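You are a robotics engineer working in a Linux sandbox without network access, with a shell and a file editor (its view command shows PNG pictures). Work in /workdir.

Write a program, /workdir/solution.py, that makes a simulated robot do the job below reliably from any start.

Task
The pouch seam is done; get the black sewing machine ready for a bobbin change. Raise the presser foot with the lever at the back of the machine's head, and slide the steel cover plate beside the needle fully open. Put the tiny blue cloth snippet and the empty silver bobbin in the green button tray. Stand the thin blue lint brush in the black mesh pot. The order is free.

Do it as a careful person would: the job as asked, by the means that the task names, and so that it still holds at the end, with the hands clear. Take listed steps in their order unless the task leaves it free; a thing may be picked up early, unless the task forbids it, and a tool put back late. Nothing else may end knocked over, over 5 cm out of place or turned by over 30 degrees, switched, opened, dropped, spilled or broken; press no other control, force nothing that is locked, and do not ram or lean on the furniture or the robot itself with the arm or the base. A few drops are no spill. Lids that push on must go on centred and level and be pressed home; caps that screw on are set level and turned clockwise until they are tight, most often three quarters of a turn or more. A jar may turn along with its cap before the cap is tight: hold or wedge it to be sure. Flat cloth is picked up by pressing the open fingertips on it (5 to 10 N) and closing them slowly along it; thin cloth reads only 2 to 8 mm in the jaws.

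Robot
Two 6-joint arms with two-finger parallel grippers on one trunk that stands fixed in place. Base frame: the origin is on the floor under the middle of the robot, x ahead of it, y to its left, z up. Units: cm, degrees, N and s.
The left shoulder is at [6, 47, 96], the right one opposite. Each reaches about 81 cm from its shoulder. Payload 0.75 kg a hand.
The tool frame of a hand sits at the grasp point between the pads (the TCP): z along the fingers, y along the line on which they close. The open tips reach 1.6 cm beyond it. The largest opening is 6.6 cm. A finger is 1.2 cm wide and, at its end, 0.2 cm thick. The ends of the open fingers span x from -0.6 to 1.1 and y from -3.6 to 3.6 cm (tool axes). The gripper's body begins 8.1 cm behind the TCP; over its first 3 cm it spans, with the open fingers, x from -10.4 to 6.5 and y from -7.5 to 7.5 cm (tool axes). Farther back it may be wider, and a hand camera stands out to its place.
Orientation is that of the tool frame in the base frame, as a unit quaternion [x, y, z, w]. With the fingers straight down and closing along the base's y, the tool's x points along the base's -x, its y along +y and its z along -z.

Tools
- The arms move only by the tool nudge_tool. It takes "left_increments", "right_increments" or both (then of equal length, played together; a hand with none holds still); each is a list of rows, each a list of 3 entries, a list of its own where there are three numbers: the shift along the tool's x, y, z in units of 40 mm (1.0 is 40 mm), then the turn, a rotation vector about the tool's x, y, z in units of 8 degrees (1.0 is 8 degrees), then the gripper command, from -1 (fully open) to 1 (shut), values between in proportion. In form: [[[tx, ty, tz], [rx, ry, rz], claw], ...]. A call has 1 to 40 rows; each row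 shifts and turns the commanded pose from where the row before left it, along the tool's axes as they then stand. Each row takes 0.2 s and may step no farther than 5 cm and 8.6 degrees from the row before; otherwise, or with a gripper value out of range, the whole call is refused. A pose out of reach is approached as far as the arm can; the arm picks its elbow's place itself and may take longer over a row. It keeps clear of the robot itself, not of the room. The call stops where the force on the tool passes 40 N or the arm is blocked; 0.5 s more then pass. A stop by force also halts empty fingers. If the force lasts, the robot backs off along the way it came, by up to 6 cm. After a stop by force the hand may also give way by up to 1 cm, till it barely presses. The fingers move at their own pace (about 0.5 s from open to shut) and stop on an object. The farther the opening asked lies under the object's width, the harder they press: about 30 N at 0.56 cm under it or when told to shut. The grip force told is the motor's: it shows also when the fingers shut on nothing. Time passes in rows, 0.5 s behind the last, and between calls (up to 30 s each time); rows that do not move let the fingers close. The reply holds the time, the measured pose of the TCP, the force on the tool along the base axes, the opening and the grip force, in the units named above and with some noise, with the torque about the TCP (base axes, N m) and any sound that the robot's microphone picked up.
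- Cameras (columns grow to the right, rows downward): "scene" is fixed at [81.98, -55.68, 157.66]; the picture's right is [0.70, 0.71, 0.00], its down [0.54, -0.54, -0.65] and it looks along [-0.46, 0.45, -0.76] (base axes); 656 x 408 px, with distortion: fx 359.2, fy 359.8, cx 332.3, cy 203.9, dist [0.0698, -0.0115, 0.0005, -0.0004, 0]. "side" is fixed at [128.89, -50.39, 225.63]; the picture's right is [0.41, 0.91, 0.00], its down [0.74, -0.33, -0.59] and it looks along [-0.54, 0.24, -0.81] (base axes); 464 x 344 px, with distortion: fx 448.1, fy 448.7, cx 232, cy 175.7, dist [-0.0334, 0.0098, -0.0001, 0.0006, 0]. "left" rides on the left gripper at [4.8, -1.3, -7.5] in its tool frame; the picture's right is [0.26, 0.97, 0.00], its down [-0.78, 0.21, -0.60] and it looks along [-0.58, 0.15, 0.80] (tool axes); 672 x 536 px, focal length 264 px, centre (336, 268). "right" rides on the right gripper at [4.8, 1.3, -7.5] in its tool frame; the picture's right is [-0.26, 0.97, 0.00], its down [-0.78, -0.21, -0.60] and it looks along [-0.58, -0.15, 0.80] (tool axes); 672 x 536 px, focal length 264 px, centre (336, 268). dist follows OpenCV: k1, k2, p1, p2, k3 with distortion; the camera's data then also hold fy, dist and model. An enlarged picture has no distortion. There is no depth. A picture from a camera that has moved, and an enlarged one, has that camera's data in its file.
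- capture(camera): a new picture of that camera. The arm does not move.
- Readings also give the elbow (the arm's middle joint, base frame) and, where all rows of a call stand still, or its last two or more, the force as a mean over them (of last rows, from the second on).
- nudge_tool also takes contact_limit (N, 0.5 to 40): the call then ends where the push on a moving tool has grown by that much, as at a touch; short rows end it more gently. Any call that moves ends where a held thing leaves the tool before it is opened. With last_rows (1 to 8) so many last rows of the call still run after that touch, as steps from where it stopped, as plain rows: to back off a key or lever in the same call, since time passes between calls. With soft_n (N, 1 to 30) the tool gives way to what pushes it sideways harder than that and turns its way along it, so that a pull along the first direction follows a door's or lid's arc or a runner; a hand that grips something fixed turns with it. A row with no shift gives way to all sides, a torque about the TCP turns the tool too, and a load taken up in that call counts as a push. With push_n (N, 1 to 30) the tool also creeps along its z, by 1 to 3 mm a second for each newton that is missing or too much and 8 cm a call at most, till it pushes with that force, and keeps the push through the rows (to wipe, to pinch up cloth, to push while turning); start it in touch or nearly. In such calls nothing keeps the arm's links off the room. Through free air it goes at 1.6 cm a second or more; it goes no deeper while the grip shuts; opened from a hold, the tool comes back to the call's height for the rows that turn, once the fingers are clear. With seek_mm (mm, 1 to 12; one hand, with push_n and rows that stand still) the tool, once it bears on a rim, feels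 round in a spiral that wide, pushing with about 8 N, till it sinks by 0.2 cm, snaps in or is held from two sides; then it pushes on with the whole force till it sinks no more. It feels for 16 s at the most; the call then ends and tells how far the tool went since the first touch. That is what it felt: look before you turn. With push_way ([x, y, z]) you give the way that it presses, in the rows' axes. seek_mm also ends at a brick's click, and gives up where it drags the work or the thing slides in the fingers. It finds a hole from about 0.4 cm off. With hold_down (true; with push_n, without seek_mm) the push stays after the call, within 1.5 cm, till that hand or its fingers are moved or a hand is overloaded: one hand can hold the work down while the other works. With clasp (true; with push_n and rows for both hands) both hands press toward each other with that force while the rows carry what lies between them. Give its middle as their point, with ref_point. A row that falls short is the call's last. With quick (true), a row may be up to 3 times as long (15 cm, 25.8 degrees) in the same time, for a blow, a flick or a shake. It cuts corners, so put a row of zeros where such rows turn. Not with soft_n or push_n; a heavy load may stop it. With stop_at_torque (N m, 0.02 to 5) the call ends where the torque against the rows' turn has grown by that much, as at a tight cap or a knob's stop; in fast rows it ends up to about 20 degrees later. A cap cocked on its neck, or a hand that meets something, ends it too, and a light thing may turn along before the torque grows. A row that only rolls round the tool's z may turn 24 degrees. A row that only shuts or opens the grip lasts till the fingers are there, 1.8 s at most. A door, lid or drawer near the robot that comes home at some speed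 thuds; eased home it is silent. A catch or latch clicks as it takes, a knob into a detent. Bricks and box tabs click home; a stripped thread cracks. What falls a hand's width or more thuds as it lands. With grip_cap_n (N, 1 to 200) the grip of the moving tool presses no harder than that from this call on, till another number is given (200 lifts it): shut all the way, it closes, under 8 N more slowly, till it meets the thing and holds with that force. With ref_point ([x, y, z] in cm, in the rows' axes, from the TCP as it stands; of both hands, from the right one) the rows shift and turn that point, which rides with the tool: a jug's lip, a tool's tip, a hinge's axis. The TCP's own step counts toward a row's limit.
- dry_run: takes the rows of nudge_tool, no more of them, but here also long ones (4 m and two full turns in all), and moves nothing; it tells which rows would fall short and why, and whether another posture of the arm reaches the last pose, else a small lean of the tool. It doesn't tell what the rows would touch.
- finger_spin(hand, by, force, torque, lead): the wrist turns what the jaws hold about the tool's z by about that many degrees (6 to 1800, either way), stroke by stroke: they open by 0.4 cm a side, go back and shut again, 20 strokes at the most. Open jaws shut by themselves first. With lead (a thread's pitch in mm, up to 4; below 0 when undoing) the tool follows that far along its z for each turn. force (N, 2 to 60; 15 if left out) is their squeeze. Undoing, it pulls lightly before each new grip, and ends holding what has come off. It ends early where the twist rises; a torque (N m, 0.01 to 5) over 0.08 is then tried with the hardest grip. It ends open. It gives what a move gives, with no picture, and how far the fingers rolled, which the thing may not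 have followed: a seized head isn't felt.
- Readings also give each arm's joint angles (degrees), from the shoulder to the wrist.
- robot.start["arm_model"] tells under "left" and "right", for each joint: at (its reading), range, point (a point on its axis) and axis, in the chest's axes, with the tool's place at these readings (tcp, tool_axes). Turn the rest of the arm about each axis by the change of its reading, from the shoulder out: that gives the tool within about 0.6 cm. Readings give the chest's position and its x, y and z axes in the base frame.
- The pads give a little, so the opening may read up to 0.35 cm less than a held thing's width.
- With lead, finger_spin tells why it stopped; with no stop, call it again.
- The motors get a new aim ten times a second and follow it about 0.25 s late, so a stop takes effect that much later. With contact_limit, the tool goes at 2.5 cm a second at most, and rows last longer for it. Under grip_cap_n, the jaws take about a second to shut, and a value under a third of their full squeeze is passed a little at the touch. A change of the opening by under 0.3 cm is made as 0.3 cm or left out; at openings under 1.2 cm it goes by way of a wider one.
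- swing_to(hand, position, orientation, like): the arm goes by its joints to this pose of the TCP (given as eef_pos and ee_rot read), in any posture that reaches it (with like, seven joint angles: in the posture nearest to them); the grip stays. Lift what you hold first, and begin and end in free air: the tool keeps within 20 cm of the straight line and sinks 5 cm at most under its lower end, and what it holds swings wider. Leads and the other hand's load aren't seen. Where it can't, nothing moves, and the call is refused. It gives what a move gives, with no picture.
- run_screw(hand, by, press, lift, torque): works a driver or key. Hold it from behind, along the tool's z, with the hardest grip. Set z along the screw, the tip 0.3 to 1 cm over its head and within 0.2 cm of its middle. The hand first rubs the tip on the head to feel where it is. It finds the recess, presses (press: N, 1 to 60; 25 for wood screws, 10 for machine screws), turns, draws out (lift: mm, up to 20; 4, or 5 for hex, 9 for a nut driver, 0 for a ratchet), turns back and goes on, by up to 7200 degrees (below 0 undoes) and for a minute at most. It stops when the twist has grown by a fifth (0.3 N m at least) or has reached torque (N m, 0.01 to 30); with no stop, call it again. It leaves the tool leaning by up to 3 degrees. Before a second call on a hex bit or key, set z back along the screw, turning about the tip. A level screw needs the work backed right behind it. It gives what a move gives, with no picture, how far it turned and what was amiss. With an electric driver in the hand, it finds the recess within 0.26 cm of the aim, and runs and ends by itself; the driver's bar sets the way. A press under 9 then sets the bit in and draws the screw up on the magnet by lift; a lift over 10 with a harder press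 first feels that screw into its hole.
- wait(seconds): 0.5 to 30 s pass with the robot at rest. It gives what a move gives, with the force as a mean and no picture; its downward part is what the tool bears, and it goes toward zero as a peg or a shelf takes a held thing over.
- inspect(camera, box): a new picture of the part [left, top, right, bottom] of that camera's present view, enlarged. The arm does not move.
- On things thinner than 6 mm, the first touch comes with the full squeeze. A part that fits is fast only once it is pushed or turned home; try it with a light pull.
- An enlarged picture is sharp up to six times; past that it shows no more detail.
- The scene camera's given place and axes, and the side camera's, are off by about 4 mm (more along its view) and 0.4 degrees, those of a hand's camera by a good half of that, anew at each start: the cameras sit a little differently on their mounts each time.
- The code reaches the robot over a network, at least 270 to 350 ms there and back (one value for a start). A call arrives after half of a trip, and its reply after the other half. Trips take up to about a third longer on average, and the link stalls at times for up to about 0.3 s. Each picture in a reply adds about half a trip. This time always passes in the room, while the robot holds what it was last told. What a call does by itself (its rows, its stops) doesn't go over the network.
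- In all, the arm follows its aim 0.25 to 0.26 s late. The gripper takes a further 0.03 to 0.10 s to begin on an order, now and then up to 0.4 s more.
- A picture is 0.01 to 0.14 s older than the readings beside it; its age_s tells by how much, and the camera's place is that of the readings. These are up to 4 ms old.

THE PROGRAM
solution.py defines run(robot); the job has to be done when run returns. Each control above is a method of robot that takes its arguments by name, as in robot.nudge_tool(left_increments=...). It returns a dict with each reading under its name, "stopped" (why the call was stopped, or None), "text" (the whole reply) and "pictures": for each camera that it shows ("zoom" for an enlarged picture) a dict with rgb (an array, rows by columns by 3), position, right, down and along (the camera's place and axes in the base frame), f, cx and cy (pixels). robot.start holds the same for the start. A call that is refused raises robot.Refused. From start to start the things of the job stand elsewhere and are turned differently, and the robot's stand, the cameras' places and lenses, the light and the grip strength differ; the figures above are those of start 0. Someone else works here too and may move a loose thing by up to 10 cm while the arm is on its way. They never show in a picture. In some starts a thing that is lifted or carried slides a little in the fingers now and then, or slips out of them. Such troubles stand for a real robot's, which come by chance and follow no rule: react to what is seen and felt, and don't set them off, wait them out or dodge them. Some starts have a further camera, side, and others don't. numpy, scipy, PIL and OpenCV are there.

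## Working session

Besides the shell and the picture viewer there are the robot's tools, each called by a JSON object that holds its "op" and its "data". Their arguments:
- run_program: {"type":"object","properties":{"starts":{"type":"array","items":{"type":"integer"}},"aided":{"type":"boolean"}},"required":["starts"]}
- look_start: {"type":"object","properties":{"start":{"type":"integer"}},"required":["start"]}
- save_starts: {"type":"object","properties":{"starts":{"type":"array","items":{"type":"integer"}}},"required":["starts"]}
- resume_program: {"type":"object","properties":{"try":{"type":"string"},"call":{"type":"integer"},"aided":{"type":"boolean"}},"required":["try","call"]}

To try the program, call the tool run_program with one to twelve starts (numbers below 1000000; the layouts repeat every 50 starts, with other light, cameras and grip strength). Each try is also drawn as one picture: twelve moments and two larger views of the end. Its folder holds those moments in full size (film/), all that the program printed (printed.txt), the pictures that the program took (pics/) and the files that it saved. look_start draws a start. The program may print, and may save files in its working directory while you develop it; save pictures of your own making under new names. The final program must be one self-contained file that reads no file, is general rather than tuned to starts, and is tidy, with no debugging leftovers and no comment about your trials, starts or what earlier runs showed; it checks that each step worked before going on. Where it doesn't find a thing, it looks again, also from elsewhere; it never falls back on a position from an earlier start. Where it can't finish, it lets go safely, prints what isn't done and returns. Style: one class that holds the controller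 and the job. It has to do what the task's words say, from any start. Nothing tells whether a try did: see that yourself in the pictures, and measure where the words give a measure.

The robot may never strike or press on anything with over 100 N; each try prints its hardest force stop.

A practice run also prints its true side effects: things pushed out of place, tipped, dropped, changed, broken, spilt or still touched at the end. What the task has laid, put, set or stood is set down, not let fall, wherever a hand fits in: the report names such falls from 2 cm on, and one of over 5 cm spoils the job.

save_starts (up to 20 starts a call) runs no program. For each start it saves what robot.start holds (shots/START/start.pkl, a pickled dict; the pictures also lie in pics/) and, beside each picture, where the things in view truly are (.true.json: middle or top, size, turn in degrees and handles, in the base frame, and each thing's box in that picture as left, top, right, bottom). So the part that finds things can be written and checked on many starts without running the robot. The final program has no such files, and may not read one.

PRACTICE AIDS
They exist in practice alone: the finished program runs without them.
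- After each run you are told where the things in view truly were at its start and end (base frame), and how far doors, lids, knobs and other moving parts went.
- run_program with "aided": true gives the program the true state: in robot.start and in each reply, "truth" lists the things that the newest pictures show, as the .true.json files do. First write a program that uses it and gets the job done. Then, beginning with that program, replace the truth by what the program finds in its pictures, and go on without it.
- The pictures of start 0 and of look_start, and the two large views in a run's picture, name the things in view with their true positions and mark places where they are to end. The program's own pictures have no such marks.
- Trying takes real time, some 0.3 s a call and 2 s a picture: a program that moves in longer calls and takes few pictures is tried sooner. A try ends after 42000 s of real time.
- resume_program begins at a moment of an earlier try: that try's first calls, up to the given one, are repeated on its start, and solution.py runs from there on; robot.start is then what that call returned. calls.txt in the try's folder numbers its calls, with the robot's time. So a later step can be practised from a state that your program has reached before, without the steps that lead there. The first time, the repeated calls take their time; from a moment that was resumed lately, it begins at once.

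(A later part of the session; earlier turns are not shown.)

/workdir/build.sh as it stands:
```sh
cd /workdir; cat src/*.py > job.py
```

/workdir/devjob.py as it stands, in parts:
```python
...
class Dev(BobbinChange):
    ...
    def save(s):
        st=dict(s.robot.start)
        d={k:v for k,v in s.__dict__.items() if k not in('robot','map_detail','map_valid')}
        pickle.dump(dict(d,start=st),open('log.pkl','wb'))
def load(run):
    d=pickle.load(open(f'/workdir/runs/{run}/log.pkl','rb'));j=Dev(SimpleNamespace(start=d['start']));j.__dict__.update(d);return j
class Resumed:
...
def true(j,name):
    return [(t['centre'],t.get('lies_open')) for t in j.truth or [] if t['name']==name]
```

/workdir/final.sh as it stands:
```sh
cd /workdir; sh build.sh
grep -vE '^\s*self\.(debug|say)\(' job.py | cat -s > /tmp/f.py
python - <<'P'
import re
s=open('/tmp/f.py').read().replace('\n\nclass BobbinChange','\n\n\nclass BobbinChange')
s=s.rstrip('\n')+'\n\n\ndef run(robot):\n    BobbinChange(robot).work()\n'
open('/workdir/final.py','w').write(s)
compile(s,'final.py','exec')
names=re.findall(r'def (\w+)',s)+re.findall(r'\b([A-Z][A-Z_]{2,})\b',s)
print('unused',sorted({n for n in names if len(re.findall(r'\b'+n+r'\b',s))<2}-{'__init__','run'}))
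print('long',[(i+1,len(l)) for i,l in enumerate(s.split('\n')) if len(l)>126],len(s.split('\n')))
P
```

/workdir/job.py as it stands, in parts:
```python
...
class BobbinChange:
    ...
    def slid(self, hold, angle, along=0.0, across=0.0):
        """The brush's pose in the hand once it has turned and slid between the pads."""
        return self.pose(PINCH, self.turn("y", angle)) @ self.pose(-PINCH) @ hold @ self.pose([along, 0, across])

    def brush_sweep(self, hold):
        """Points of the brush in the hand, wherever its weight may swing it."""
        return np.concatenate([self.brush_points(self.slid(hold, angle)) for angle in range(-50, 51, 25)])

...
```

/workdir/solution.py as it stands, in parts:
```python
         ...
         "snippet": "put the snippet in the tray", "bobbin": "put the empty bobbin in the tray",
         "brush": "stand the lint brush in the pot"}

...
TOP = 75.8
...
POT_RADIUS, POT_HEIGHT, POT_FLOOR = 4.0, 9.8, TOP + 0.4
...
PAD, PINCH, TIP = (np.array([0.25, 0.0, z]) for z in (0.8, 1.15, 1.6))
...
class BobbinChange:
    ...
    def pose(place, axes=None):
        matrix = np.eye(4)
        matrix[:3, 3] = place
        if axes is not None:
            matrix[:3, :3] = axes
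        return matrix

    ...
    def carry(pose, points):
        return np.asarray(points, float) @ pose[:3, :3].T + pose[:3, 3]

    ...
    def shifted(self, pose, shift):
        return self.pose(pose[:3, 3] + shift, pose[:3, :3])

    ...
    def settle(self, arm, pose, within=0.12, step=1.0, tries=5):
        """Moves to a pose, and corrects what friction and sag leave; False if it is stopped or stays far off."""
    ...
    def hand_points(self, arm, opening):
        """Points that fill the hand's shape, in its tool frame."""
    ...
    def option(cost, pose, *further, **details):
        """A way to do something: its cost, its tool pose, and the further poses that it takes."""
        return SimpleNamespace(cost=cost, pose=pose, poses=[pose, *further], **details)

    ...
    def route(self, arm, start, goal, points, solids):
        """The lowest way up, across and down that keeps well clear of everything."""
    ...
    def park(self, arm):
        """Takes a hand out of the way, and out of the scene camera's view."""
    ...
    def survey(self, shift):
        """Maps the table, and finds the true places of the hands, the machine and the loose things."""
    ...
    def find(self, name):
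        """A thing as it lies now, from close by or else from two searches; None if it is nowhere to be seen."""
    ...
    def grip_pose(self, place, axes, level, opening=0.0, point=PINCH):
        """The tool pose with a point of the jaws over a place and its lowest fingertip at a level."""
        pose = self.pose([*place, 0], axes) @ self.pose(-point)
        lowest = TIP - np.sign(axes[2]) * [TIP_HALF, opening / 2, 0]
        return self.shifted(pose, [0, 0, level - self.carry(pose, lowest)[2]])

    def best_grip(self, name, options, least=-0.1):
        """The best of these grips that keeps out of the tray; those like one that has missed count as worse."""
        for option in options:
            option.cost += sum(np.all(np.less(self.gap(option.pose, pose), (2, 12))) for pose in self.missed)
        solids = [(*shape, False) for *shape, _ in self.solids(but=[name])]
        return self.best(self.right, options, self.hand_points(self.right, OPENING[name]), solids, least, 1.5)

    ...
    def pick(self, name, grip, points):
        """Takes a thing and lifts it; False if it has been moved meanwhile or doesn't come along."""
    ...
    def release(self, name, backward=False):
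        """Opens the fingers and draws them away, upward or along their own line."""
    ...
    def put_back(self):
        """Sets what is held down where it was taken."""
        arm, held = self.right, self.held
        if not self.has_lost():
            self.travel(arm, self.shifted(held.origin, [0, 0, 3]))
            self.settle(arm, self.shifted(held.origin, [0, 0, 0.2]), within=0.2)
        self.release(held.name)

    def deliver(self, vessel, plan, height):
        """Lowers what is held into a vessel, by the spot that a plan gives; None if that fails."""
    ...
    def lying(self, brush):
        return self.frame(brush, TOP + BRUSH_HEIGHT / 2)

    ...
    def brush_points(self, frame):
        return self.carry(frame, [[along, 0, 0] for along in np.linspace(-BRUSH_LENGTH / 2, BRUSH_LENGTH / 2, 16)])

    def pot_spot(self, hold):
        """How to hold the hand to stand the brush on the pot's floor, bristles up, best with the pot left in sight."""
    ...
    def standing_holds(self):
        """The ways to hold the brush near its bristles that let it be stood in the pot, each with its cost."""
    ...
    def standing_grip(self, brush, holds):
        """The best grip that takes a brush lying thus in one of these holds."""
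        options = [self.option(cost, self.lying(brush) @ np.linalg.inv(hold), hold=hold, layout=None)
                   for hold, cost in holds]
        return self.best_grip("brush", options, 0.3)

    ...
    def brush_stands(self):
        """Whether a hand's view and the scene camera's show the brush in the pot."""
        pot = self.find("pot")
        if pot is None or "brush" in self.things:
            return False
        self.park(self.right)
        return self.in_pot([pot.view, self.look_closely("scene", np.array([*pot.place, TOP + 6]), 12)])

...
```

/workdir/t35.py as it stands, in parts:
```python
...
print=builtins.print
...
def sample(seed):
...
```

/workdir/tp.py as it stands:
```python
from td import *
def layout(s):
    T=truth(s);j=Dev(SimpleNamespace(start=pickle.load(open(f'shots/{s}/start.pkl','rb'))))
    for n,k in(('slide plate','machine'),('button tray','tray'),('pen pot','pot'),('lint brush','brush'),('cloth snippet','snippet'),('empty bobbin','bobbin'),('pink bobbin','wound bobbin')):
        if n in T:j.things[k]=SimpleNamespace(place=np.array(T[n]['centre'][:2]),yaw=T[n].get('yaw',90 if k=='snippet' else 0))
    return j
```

```bash
cd /workdir && cat > devslip.py <<'E'
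import sys
sys.path.insert(0,'/workdir')
from devjob import *
def run(robot):
    j=Dev(robot);P=builtins.print
    try:
        j.survey([0,0,0])
        for n,(turn,slide) in enumerate(((14,0),(35,1.0),(55,0),(-22,-0.8),(25,0))):
            j.missed.clear();j.find('pot')
            if j.find('brush') is None:P('lost');break
            grip=j.standing_grip(j.things['brush'],j.standing_holds())
            if grip is None:P('no grip');break
            # take it in another hold than the one believed
            real=None
            for share in(1,.75,.5):
                axes=grip.pose[:3,:3]@j.turn('y',share*turn*np.sign(grip.hold[1,1]))
                spot=j.carry(j.lying(j.things['brush']),[j.carry(np.linalg.inv(grip.hold),PINCH)[0]+slide,0,0])
                real=j.best_grip('brush',[j.option(0,j.grip_pose(spot[:2],axes,TOP+.12,2.4))],0.1)
                if real:break
            if real is None:P(turn,'not to be had');continue
            actual=np.linalg.inv(real.pose)@j.lying(j.things['brush']);lay=SimpleNamespace(place=j.things['brush'].place,yaw=j.things['brush'].yaw)
            p0=true(j,'pen pot')
            if not j.pick('brush',real,j.brush_points(actual)):P('pick failed');continue
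            j.held.hold,j.held.points=grip.hold,j.brush_sweep(grip.hold)
            end=lambda h:j.carry(h,[-7.5,0,0])
            spot=j.deliver('pot',lambda:j.pot_spot(j.held.hold),POT_HEIGHT+2)
            P('turn',share*turn,slide,'A' if grip.hold[0,0]<0 else 'B','believed',end(grip.hold),'actual',end(actual),'found',j.held and end(j.held.hold),'down' if spot else 'NOT DOWN',p0,true(j,'pen pot'),true(j,'lint brush'))
            if spot is None:continue
            if n==4:j.release('brush',backward=True);j.pot_filled=True;P('stands',j.brush_stands());break
            j.settle(j.right,j.shifted(spot.pose,[0,0,POT_HEIGHT+2]),within=.6);j.put_back();j.things['brush']=lay
        j.park(j.right)
    finally:
        j.save()
E
cp devslip.py solution.py
cat > t58.py <<'E'
from t35 import *
def one(seed):
    j=sample(seed);T=j.things;del T['snippet'],T['bobbin'];arm=j.right
    g=j.standing_grip(T['brush'],j.standing_holds())
    if g is None:return None
    del T['brush'];spot=j.pot_spot(g.hold);above=j.shifted(spot.pose,[0,0,POT_HEIGHT+2]);start=j.shifted(g.pose,[0,0,3]);o=[seed]
    solids=j.solids()+[(np.eye(4),(200,200),0,TOP,False)]
    for pts in(j.brush_points(g.hold),j.brush_sweep(g.hold)):
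        p=j.route(arm,start,above,np.r_[j.hand_points(arm,1.2),pts],solids);o.append(p and (round(p[0][2,3]-TOP),round(p[-1][2,3]-TOP)))
    o.append([int(j.pot_spot(j.slid(g.hold,-a*np.sign(g.hold[1,1]))) is not None) for a in(20,40,60)])
    return o
if __name__=='__main__':
    for s in range(45):
        o=one(s)
        if o:print(*o,end='; ',flush=True)
E
timeout 550 python t58.py
```

```text
0 (5, 26) (13, 24) [1, 1, 1]; 1 (6, 24) (13, 24) [1, 1, 1]; 2 (5, 28) (13, 27) [1, 1, 1]; 3 (5, 26) (13, 28) [1, 1, 1]; 4 (13, 28) (13, 28) [1, 1, 1]; 5 (5, 26) (17, 24) [1, 1, 1]; 6 (5, 26) (13, 26) [1, 1, 1]; 7 (5, 26) (13, 26) [1, 1, 1]; 8 (5, 27) (13, 27) [1, 1, 1]; 9 (6, 27) (13, 27) [1, 1, 1]; 10 (5, 26) (13, 30) [1, 1, 1]; 11 (5, 27) (22, 27) [1, 1, 1]; 12 (6, 26) None [1, 1, 1]; 13 (5, 26) (13, 30) [1, 1, 1]; 14 (5, 26) (13, 24) [1, 1, 1]; 15 (5, 28) (22, 25) [1, 1, 1]; 16 (6, 26) (13, 30) [1, 1, 1]; 17 (5, 26) (13, 28) [1, 1, 1]; 18 (5, 26) (17, 26) [1, 1, 1]; 19 (5, 27) (13, 27) [1, 1, 1]; 20 (5, 26) (17, 25) [1, 1, 1]; 21 (5, 26) (17, 28) [1, 1, 1]; 22 (6, 28) (22, 28) [1, 1, 1]; 23 (5, 27) (13, 27) [1, 1, 1]; 24 (5, 26) (17, 26) [1, 1, 1]; 25 (5, 28) (22, 26) [1, 1, 1]; 26 (5, 26) (22, 25) [1, 1, 1]; 27 (5, 26) (13, 29) [1, 1, 1]; 28 (5, 26) (17, 26) [1, 1, 1]; 29 (10, 24) (13, 36) [1, 1, 1]; 30 (6, 27) (17, 25) [1, 1, 1]; 31 (5, 26) (13, 26) [1, 1, 1]; 32 (5, 26) (13, 30) [1, 1, 1]; 33 (5, 27) (17, 25) [1, 1, 1]; 34 (5, 26) (17, 30) [1, 1, 1]; 35 (6, 27) (13, 27) [1, 1, 1]; 36 (5, 26) (22, 24) [1, 1, 1]; 37 (5, 26) (17, 26) [1, 1, 1]; 38 (5, 26) (17, 26) [1, 1, 1]; 39 (5, 26) (13, 29) [1, 1, 1]; 40 (5, 26) (13, 27) [1, 1, 1]; 41 (6, 26) (22, 27) [1, 1, 1]; 42 (5, 28) (13, 30) [1, 1, 1]; 43 (5, 28) (13, 26) [1, 1, 1]; 44 (8, 26) (17, 27) [1, 1, 1]; 
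```

{"op": "run_program", "data": {"starts": [532,524,437], "aided": true}}

```text
start 532: the program ran to its end; ended at 382 s after 176 calls; force stops 0; side effects: none; picture: runs/063_start532/film.png
truly, at the start (base frame, cm): presser foot lever middle [34.9, 20.3, 83.9], turned to -0.0 degrees (shut 0.0, open 80.0); slide plate middle [40.0, 15.6, 75.9], slid to 0.0 (shut 0.0, open 5.2); cloth snippet middle [37.2, -2.9, 76.0], its own corners [[37.8, -3.7, 75.8], [37.5, -1.6, 75.8], [36.7, -1.5, 76.0], [36.8, -4.0, 76.2]], 100% lying open; button tray middle [44.2, 1.0, 77.1], turned 74.0 degrees; empty bobbin middle [59.7, -11.5, 76.4], turned -68.0 degrees; lint brush middle [37.9, -19.6, 76.2], turned 42.0 degrees; pen pot middle [55.0, -20.9, 80.7], turned 20.0 degrees; foot pressure screw middle [38.2, 20.4, 95.6], turned to 0.0 degrees (shut -180.0, open 180.0); thread take-up lever middle [40.0, 18.7, 92.0], slid to -0.0 (shut -3.5, open 1.2); thread tension dial middle [38.1, 17.8, 86.1], turned to 0.0 degrees (shut -120.0, open 120.0); needle bar middle [39.6, 20.1, 86.5], slid to 0.77 (shut -0.3, open 2.9); presser foot middle [38.4, 20.0, 81.6], slid to -0.0 (shut 0.0, open 1.0); navy thread spool middle [40.0, 41.8, 96.8], turned 90.0 degrees; button middle [40.8, -1.0, 76.4], turned -69.0 degrees; button middle [43.8, -2.2, 76.4], turned -180.0 degrees; button middle [42.1, 1.2, 76.4], turned -32.0 degrees
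truly, at the end (base frame, cm): presser foot lever middle [34.9, 20.3, 83.9], turned to -0.0 degrees (shut 0.0, open 80.0); slide plate middle [40.0, 15.6, 75.9], slid to 0.0 (shut 0.0, open 5.2); cloth snippet middle [37.2, -2.9, 76.0], its own corners [[37.8, -3.7, 75.8], [37.5, -1.6, 75.8], [36.7, -1.5, 76.0], [36.8, -4.0, 76.2]], 100% lying open; button tray middle [44.2, 1.0, 77.1], turned 74.0 degrees; empty bobbin middle [59.7, -11.5, 76.4], turned -68.0 degrees; lint brush middle [37.3, -19.9, 76.2], turned 42.0 degrees; pen pot middle [55.0, -20.9, 80.7], turned 20.0 degrees; hand crank middle [40.0, 59.8, 95.6], turned to -0.0 degrees (shut 0.0, open 360.0); bobbin winder lever middle [36.9, 46.2, 95.4], turned to 0.0 degrees (shut 0.0, open 50.0); pink thread spool middle [29.5, 83.0, 77.9], turned 90.0 degrees; hand wheel middle [40.0, 51.9, 90.3], turned to -0.0 degrees (shut 0.0, open 360.0); pink bobbin middle [34.0, -29.0, 76.4], turned 90.0 degrees; winder spindle middle [41.2, 45.8, 95.0], turned to 0.0 degrees (shut 0.0, open 360.0); navy thread spool middle [40.0, 41.8, 96.8], turned 90.0 degrees; black thread spool middle [27.9, 92.4, 77.9], turned 90.0 degrees; white thread spool middle [32.2, 89.4, 77.9], turned 90.0 degrees
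truly, parts that move: presser foot lever turns from 0 (shut) to 80 (open) degrees: -0 at the start, -0 to -0 on the way, -0 at the end; slide plate slides from 0 (shut) to 52 (open) mm: 0 at the start, 0 to 0 on the way, 0 at the end; foot pressure screw turns from -180 (shut) to 180 (open) degrees: 0 at the start, 0 to 0 on the way, 0 at the end; thread take-up lever slides from -35 (shut) to 12 (open) mm: -0 at the start, -0 to -0 on the way, -0 at the end; thread tension dial turns from -120 (shut) to 120 (open) degrees: 0 at the start, 0 to 0 on the way, 0 at the end; needle bar slides from -3 (shut) to 29 (open) mm: 7.7 at the start, 7.7 to 7.7 on the way, 7.7 at the end; presser foot slides from 0 (shut) to 10 (open) mm: -0 at the start, -0 to -0 on the way, -0 at the end; table leaf turns from 0 (shut) to 119 (open) degrees: -0 at the start, -0 to -0 on the way, -0 at the end
turn 14 0 A believed [12.12 -0.    3.52] actual [11.15 -0.    6.43] found [11.25 -0.    7.31] down [([55.0, -20.9, 80.7], None)] [([55.0, -20.9, 80.7], None)] [([55.0, -20.6, 84.2], None)]
turn 17.5 1.0 A believed [12.12 -0.    3.52] actual [11.68 -0.    7.56] found [12.13 -0.    7.78] down [([55.0, -20.9, 80.7], None)] [([55.0, -20.9, 80.7], None)] [([55.2, -20.6, 84.3], None)]
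55 not to be had
turn -22 -0.8 A believed [12.12  0.    3.52] actual [11.36  0.   -0.91] found None NOT DOWN [([55.0, -20.9, 80.7], None)] [([55.0, -20.9, 80.7], None)] [([54.0, -20.2, 95.9], None)]
25 not to be had

start 524: the program ran to its end; ended at 450 s after 218 calls; force stops 0; side effects: none; picture: runs/063_start524/film.png
truly, at the start (base frame, cm): presser foot lever middle [34.9, 25.3, 83.9], turned to -0.0 degrees (shut 0.0, open 80.0); slide plate middle [40.0, 20.6, 75.9], slid to 0.0 (shut 0.0, open 5.2); cloth snippet middle [37.2, 2.1, 76.0], its own corners [[37.8, 1.3, 75.8], [37.5, 3.4, 75.8], [36.7, 3.5, 76.0], [36.8, 1.0, 76.2]], 100% lying open; button tray middle [48.8, 7.9, 77.2], turned -13.0 degrees; empty bobbin middle [57.9, -5.7, 76.4], turned 118.0 degrees; lint brush middle [41.0, -10.2, 76.2], turned -150.0 degrees; pen pot middle [56.4, -15.0, 80.7], turned -34.0 degrees; foot pressure screw middle [38.2, 25.4, 95.6], turned to 0.0 degrees (shut -180.0, open 180.0); thread take-up lever middle [40.0, 23.7, 92.0], slid to -0.0 (shut -3.5, open 1.2); needle bar middle [39.6, 25.1, 86.5], slid to 0.77 (shut -0.3, open 2.9); thread tension dial middle [38.1, 22.8, 86.1], turned to 0.0 degrees (shut -120.0, open 120.0); navy thread spool middle [40.0, 46.8, 96.8], turned 90.0 degrees; bobbin winder lever middle [36.9, 51.2, 95.4], turned to 0.0 degrees (shut 0.0, open 50.0); presser foot middle [38.4, 25.0, 81.6], slid to -0.0 (shut 0.0, open 1.0); winder spindle middle [41.2, 50.8, 95.0], turned to 0.0 degrees (shut 0.0, open 360.0); pink bobbin middle [29.9, -20.0, 76.4], turned 90.0 degrees
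truly, at the end (base frame, cm): presser foot lever middle [34.9, 25.3, 83.9], turned to -0.0 degrees (shut 0.0, open 80.0); slide plate middle [40.0, 20.6, 75.9], slid to 0.0 (shut 0.0, open 5.2); cloth snippet middle [37.2, 2.1, 76.0], its own corners [[37.8, 1.3, 75.8], [37.5, 3.4, 75.8], [36.7, 3.5, 76.0], [36.8, 1.0, 76.2]], 100% lying open; button tray middle [48.8, 7.9, 77.2], turned -13.0 degrees; empty bobbin middle [57.9, -5.7, 76.4], turned 118.0 degrees; lint brush middle [56.3, -15.1, 83.7], turned 82.0 degrees; pen pot middle [56.4, -15.0, 80.7], turned -34.0 degrees; hand crank middle [40.0, 64.8, 95.6], turned to -0.0 degrees (shut 0.0, open 360.0); hand wheel middle [40.0, 56.9, 90.3], turned to -0.0 degrees (shut 0.0, open 360.0); winder spindle middle [41.2, 50.8, 95.0], turned to 0.0 degrees (shut 0.0, open 360.0); navy thread spool middle [40.0, 46.8, 96.8], turned 90.0 degrees; pink thread spool middle [29.5, 88.0, 77.9], turned 90.0 degrees; black thread spool middle [27.9, 97.4, 77.9], turned 90.0 degrees; white thread spool middle [32.2, 94.4, 77.9], turned 90.0 degrees
truly, parts that move: presser foot lever turns from 0 (shut) to 80 (open) degrees: -0 at the start, -0 to -0 on the way, -0 at the end; slide plate slides from 0 (shut) to 52 (open) mm: 0 at the start, 0 to 0 on the way, 0 at the end; foot pressure screw turns from -180 (shut) to 180 (open) degrees: 0 at the start, 0 to 0 on the way, 0 at the end; thread take-up lever slides from -35 (shut) to 12 (open) mm: -0 at the start, -0 to -0 on the way, -0 at the end; needle bar slides from -3 (shut) to 29 (open) mm: 7.7 at the start, 7.7 to 7.7 on the way, 7.7 at the end; thread tension dial turns from -120 (shut) to 120 (open) degrees: 0 at the start, 0 to 0 on the way, 0 at the end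; bobbin winder lever turns from 0 (shut) to 50 (open) degrees: 0 at the start, 0 to 0 on the way, 0 at the end; presser foot slides from 0 (shut) to 10 (open) mm: -0 at the start, -0 to -0 on the way, -0 at the end
turn 14 0 B believed [-11.62   0.     3.52] actual [-10.65   0.     6.43] found [-11.05   0.     6.72] down [([56.4, -15.0, 80.7], None)] [([56.4, -15.0, 80.7], None)] [([56.2, -15.1, 84.6], None)]
turn 35 1.0 B believed [-11.62   0.     3.52] actual [-8.67 -0.   10.76] found [-8.65  0.   10.76] down [([56.4, -15.0, 80.7], None)] [([56.4, -15.0, 80.7], None)] [([56.4, -15.4, 83.7], None)]
55 not to be had
turn -22 -0.8 B believed [-11.62   0.     3.52] actual [-10.86  -0.    -0.91] found None NOT DOWN [([56.4, -15.0, 80.7], None)] [([56.4, -15.0, 80.7], None)] [([56.2, -15.8, 97.2], None)]
turn 12.5 0 B believed [-11.62  -0.     3.52] actual [-10.78   0.     6.13] found [-11.18  -0.     6.49] down [([56.4, -15.0, 80.7], None)] [([56.4, -15.0, 80.7], None)] [([56.5, -15.0, 84.6], None)]
stands True

start 437: the program ran to its end; ended at 432 s after 200 calls; force stops 0; side effects: none; picture: runs/063_start437/film.png
truly, at the start (base frame, cm): presser foot lever middle [39.9, 15.3, 83.9], turned to -0.0 degrees (shut 0.0, open 80.0); slide plate middle [45.0, 10.6, 75.9], slid to 0.0 (shut 0.0, open 5.2); cloth snippet middle [42.2, -7.9, 76.0], its own corners [[42.8, -8.7, 75.8], [42.5, -6.6, 75.8], [41.7, -6.5, 76.0], [41.8, -9.0, 76.2]], 100% lying open; button tray middle [55.3, -3.5, 77.1], turned -48.0 degrees; empty bobbin middle [45.6, -15.9, 76.4], turned 106.0 degrees; lint brush middle [38.7, -14.2, 76.2], turned 107.0 degrees; pen pot middle [54.4, -23.6, 80.7], turned 51.0 degrees; foot pressure screw middle [43.2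, 15.4, 95.6], turned to 0.0 degrees (shut -180.0, open 180.0); thread take-up lever middle [45.0, 13.7, 92.0], slid to -0.0 (shut -3.5, open 1.2); thread tension dial middle [43.1, 12.8, 86.1], turned to 0.0 degrees (shut -120.0, open 120.0); needle bar middle [44.6, 15.1, 86.5], slid to 0.77 (shut -0.3, open 2.9); presser foot middle [43.4, 15.0, 81.6], slid to -0.0 (shut 0.0, open 1.0); navy thread spool middle [45.0, 36.8, 96.8], turned 90.0 degrees; bobbin winder lever middle [41.9, 41.2, 95.4], turned to 0.0 degrees (shut 0.0, open 50.0); winder spindle middle [46.2, 40.8, 95.0], turned to 0.0 degrees (shut 0.0, open 360.0); button middle [51.0, -3.1, 76.4], turned -53.0 degrees
truly, at the end (base frame, cm): presser foot lever middle [39.9, 15.3, 83.9], turned to -0.0 degrees (shut 0.0, open 80.0); slide plate middle [45.0, 10.6, 75.9], slid to 0.0 (shut 0.0, open 5.2); cloth snippet middle [42.2, -7.9, 76.0], its own corners [[42.8, -8.7, 75.8], [42.5, -6.6, 75.8], [41.7, -6.5, 76.0], [41.8, -9.0, 76.2]], 100% lying open; button tray middle [55.3, -3.5, 77.1], turned -48.0 degrees; empty bobbin middle [45.6, -15.9, 76.4], turned 106.0 degrees; lint brush middle [55.1, -24.1, 83.7], turned 164.0 degrees; pen pot middle [54.4, -23.6, 80.7], turned 51.0 degrees; pink bobbin middle [34.1, -30.0, 76.4], turned 90.0 degrees; hand crank middle [45.0, 54.8, 95.6], turned to -0.0 degrees (shut 0.0, open 360.0); pink thread spool middle [34.5, 78.0, 77.9], turned 90.0 degrees; black thread spool middle [32.9, 87.4, 77.9], turned 90.0 degrees; white thread spool middle [37.2, 84.4, 77.9], turned 90.0 degrees
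truly, parts that move: presser foot lever turns from 0 (shut) to 80 (open) degrees: -0 at the start, -0 to -0 on the way, -0 at the end; slide plate slides from 0 (shut) to 52 (open) mm: 0 at the start, 0 to 0 on the way, 0 at the end; foot pressure screw turns from -180 (shut) to 180 (open) degrees: 0 at the start, 0 to 0 on the way, 0 at the end; thread take-up lever slides from -35 (shut) to 12 (open) mm: -0 at the start, -0 to -0 on the way, -0 at the end; thread tension dial turns from -120 (shut) to 120 (open) degrees: 0 at the start, 0 to 0 on the way, 0 at the end; needle bar slides from -3 (shut) to 29 (open) mm: 7.7 at the start, 7.7 to 7.7 on the way, 7.7 at the end; presser foot slides from 0 (shut) to 10 (open) mm: -0 at the start, -0 to -0 on the way, -0 at the end; bobbin winder lever turns from 0 (shut) to 50 (open) degrees: 0 at the start, 0 to 0 on the way, 0 at the end
turn 14 0 A believed [11.5   0.    5.63] actual [10.03  0.    8.29] found [10.19  0.    8.06] down [([54.4, -23.6, 80.7], None)] [([54.4, -23.6, 80.7], None)] [([55.2, -24.2, 83.7], None)]
turn 17.5 1.0 A believed [11.5  -0.    5.63] actual [10.36 -0.    9.49] found [11.18 -0.    9.24] down [([54.4, -23.6, 80.7], None)] [([54.4, -23.6, 80.7], None)] [([55.3, -24.5, 84.2], None)]
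55 not to be had
turn -22 -0.8 A believed [11.5   0.    5.63] actual [11.55  0.    0.95] found None NOT DOWN [([54.4, -23.6, 80.7], None)] [([54.4, -23.6, 80.7], None)] [([54.1, -22.3, 96.8], None)]
turn 18.75 0 A believed [11.5   0.    5.63] actual [9.4  0.   9.09] found [ 9.06  0.   10.16] down [([54.4, -23.6, 80.7], None)] [([54.4, -23.6, 80.7], None)] [([55.1, -24.1, 84.3], None)]
stands True
```

```bash
cd /workdir && sh final.sh && cp final.py solution.py && cp final.py final_v8.py && rm -rf src_v8 && cp -r src src_v8 && wc -l solution.py && python -c "import solution; print('ok')" && head -50 solution.py
```

```text
unused ['CHAIN_APPROX_NONE', 'INTER_NEAREST', 'MORPH_CLOSE', 'MORPH_ELLIPSE', 'MORPH_OPEN', 'RETR_EXTERNAL', 'TM_CCORR_NORMED', 'WARP_INVERSE_MAP']
long [] 1708
1707 solution.py
ok
"""Gets the sewing machine ready for a bobbin change and tidies the table leaf beside it."""

import itertools
import math
from functools import partial
from types import SimpleNamespace

import cv2
import numpy as np
from scipy.optimize import least_squares
from scipy.spatial.transform import Rotation

STEPS = {"foot": "raise the presser foot", "plate": "slide the cover plate open",
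         "snippet": "put the snippet in the tray", "bobbin": "put the empty bobbin in the tray",
         "brush": "stand the lint brush in the pot"}

# Lengths are in cm, angles in degrees.
TOP = 75.8
WORK_AREA = np.array([[22.0, -48.0], [76.0, 46.0]])
FULL_OPENING = 6.6

# The things of the job.
TRAY_SIDE, TRAY_HEIGHT, BUTTON_TOP = 10.0, 2.6, TOP + 0.8
POT_RADIUS, POT_HEIGHT, POT_FLOOR = 4.0, 9.8, TOP + 0.4
BOBBIN_RADIUS, BOBBIN_HEIGHT = 1.0, 1.2
BRUSH_LENGTH, HANDLE_LENGTH, BRUSH_HEIGHT = 15.0, 11.3, 0.8
HANDLE_HALF = (0.5, 0.3)

# The machine, from the middle of its shut cover plate: x across the bed, y toward the hand wheel.
BED_TOP = 76.0
BED_OUTLINE = [(-7.5 - 3.2j, -3.3 - 3.2j), (3.3 - 3.2j, 7.7 - 3.2j), (-8.8 - 2j, -8.8 + 12j), (9.05 - 2j, 9.05 + 20j)]
PLATE_OUTLINE = [(-3 - 3.15j, 3 - 3.15j), (-3.1 - 3j, -3.1 + 3j), (3.1 - 3j, 3.1 + 3j), (-3 + 3.2j, 3 + 3.2j)]
LEVER_PIVOT, LEVER_PADDLE, LEVER_SWING = np.array([-3.5, 4.7, 87.2]), np.array([-5.7, 4.7, 82.6]), 80.0
PLATE_LENGTH, PLATE_TRAVEL, NEARLY_OPEN = 6.35, 5.2, 4.85
LEAF_MIDDLE, LEAF_HALF = np.array([3.0, -31.0]), np.array([17.8, 22.3])

# For each thing to carry: the jaws' opening to take it, and the widths that they read on it.
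OPENING = {"bobbin": 3.4, "snippet": 2.2, "brush": 3.0}
HELD_WIDTH = {"bobbin": (0.9, 2.5), "snippet": (0.03, 1.0), "brush": (0.45, 1.9)}
RETREAT = 7.0

# How far the line of the jaws may slope with both fingertips still under the bobbin's upper flange.
BOBBIN_BANKS = (0, -6, 6, -12, 12, -17, 17)

# The jaws close on the bobbin by these openings, so that a poor grip can't flick it away.
BOBBIN_CLOSING = (2.4, 2.05, 1.7, 1.35)

# A tray whose outline fits less well than this is partly hidden, and its place is unsure.
CLEAR_FIT = 0.26
```

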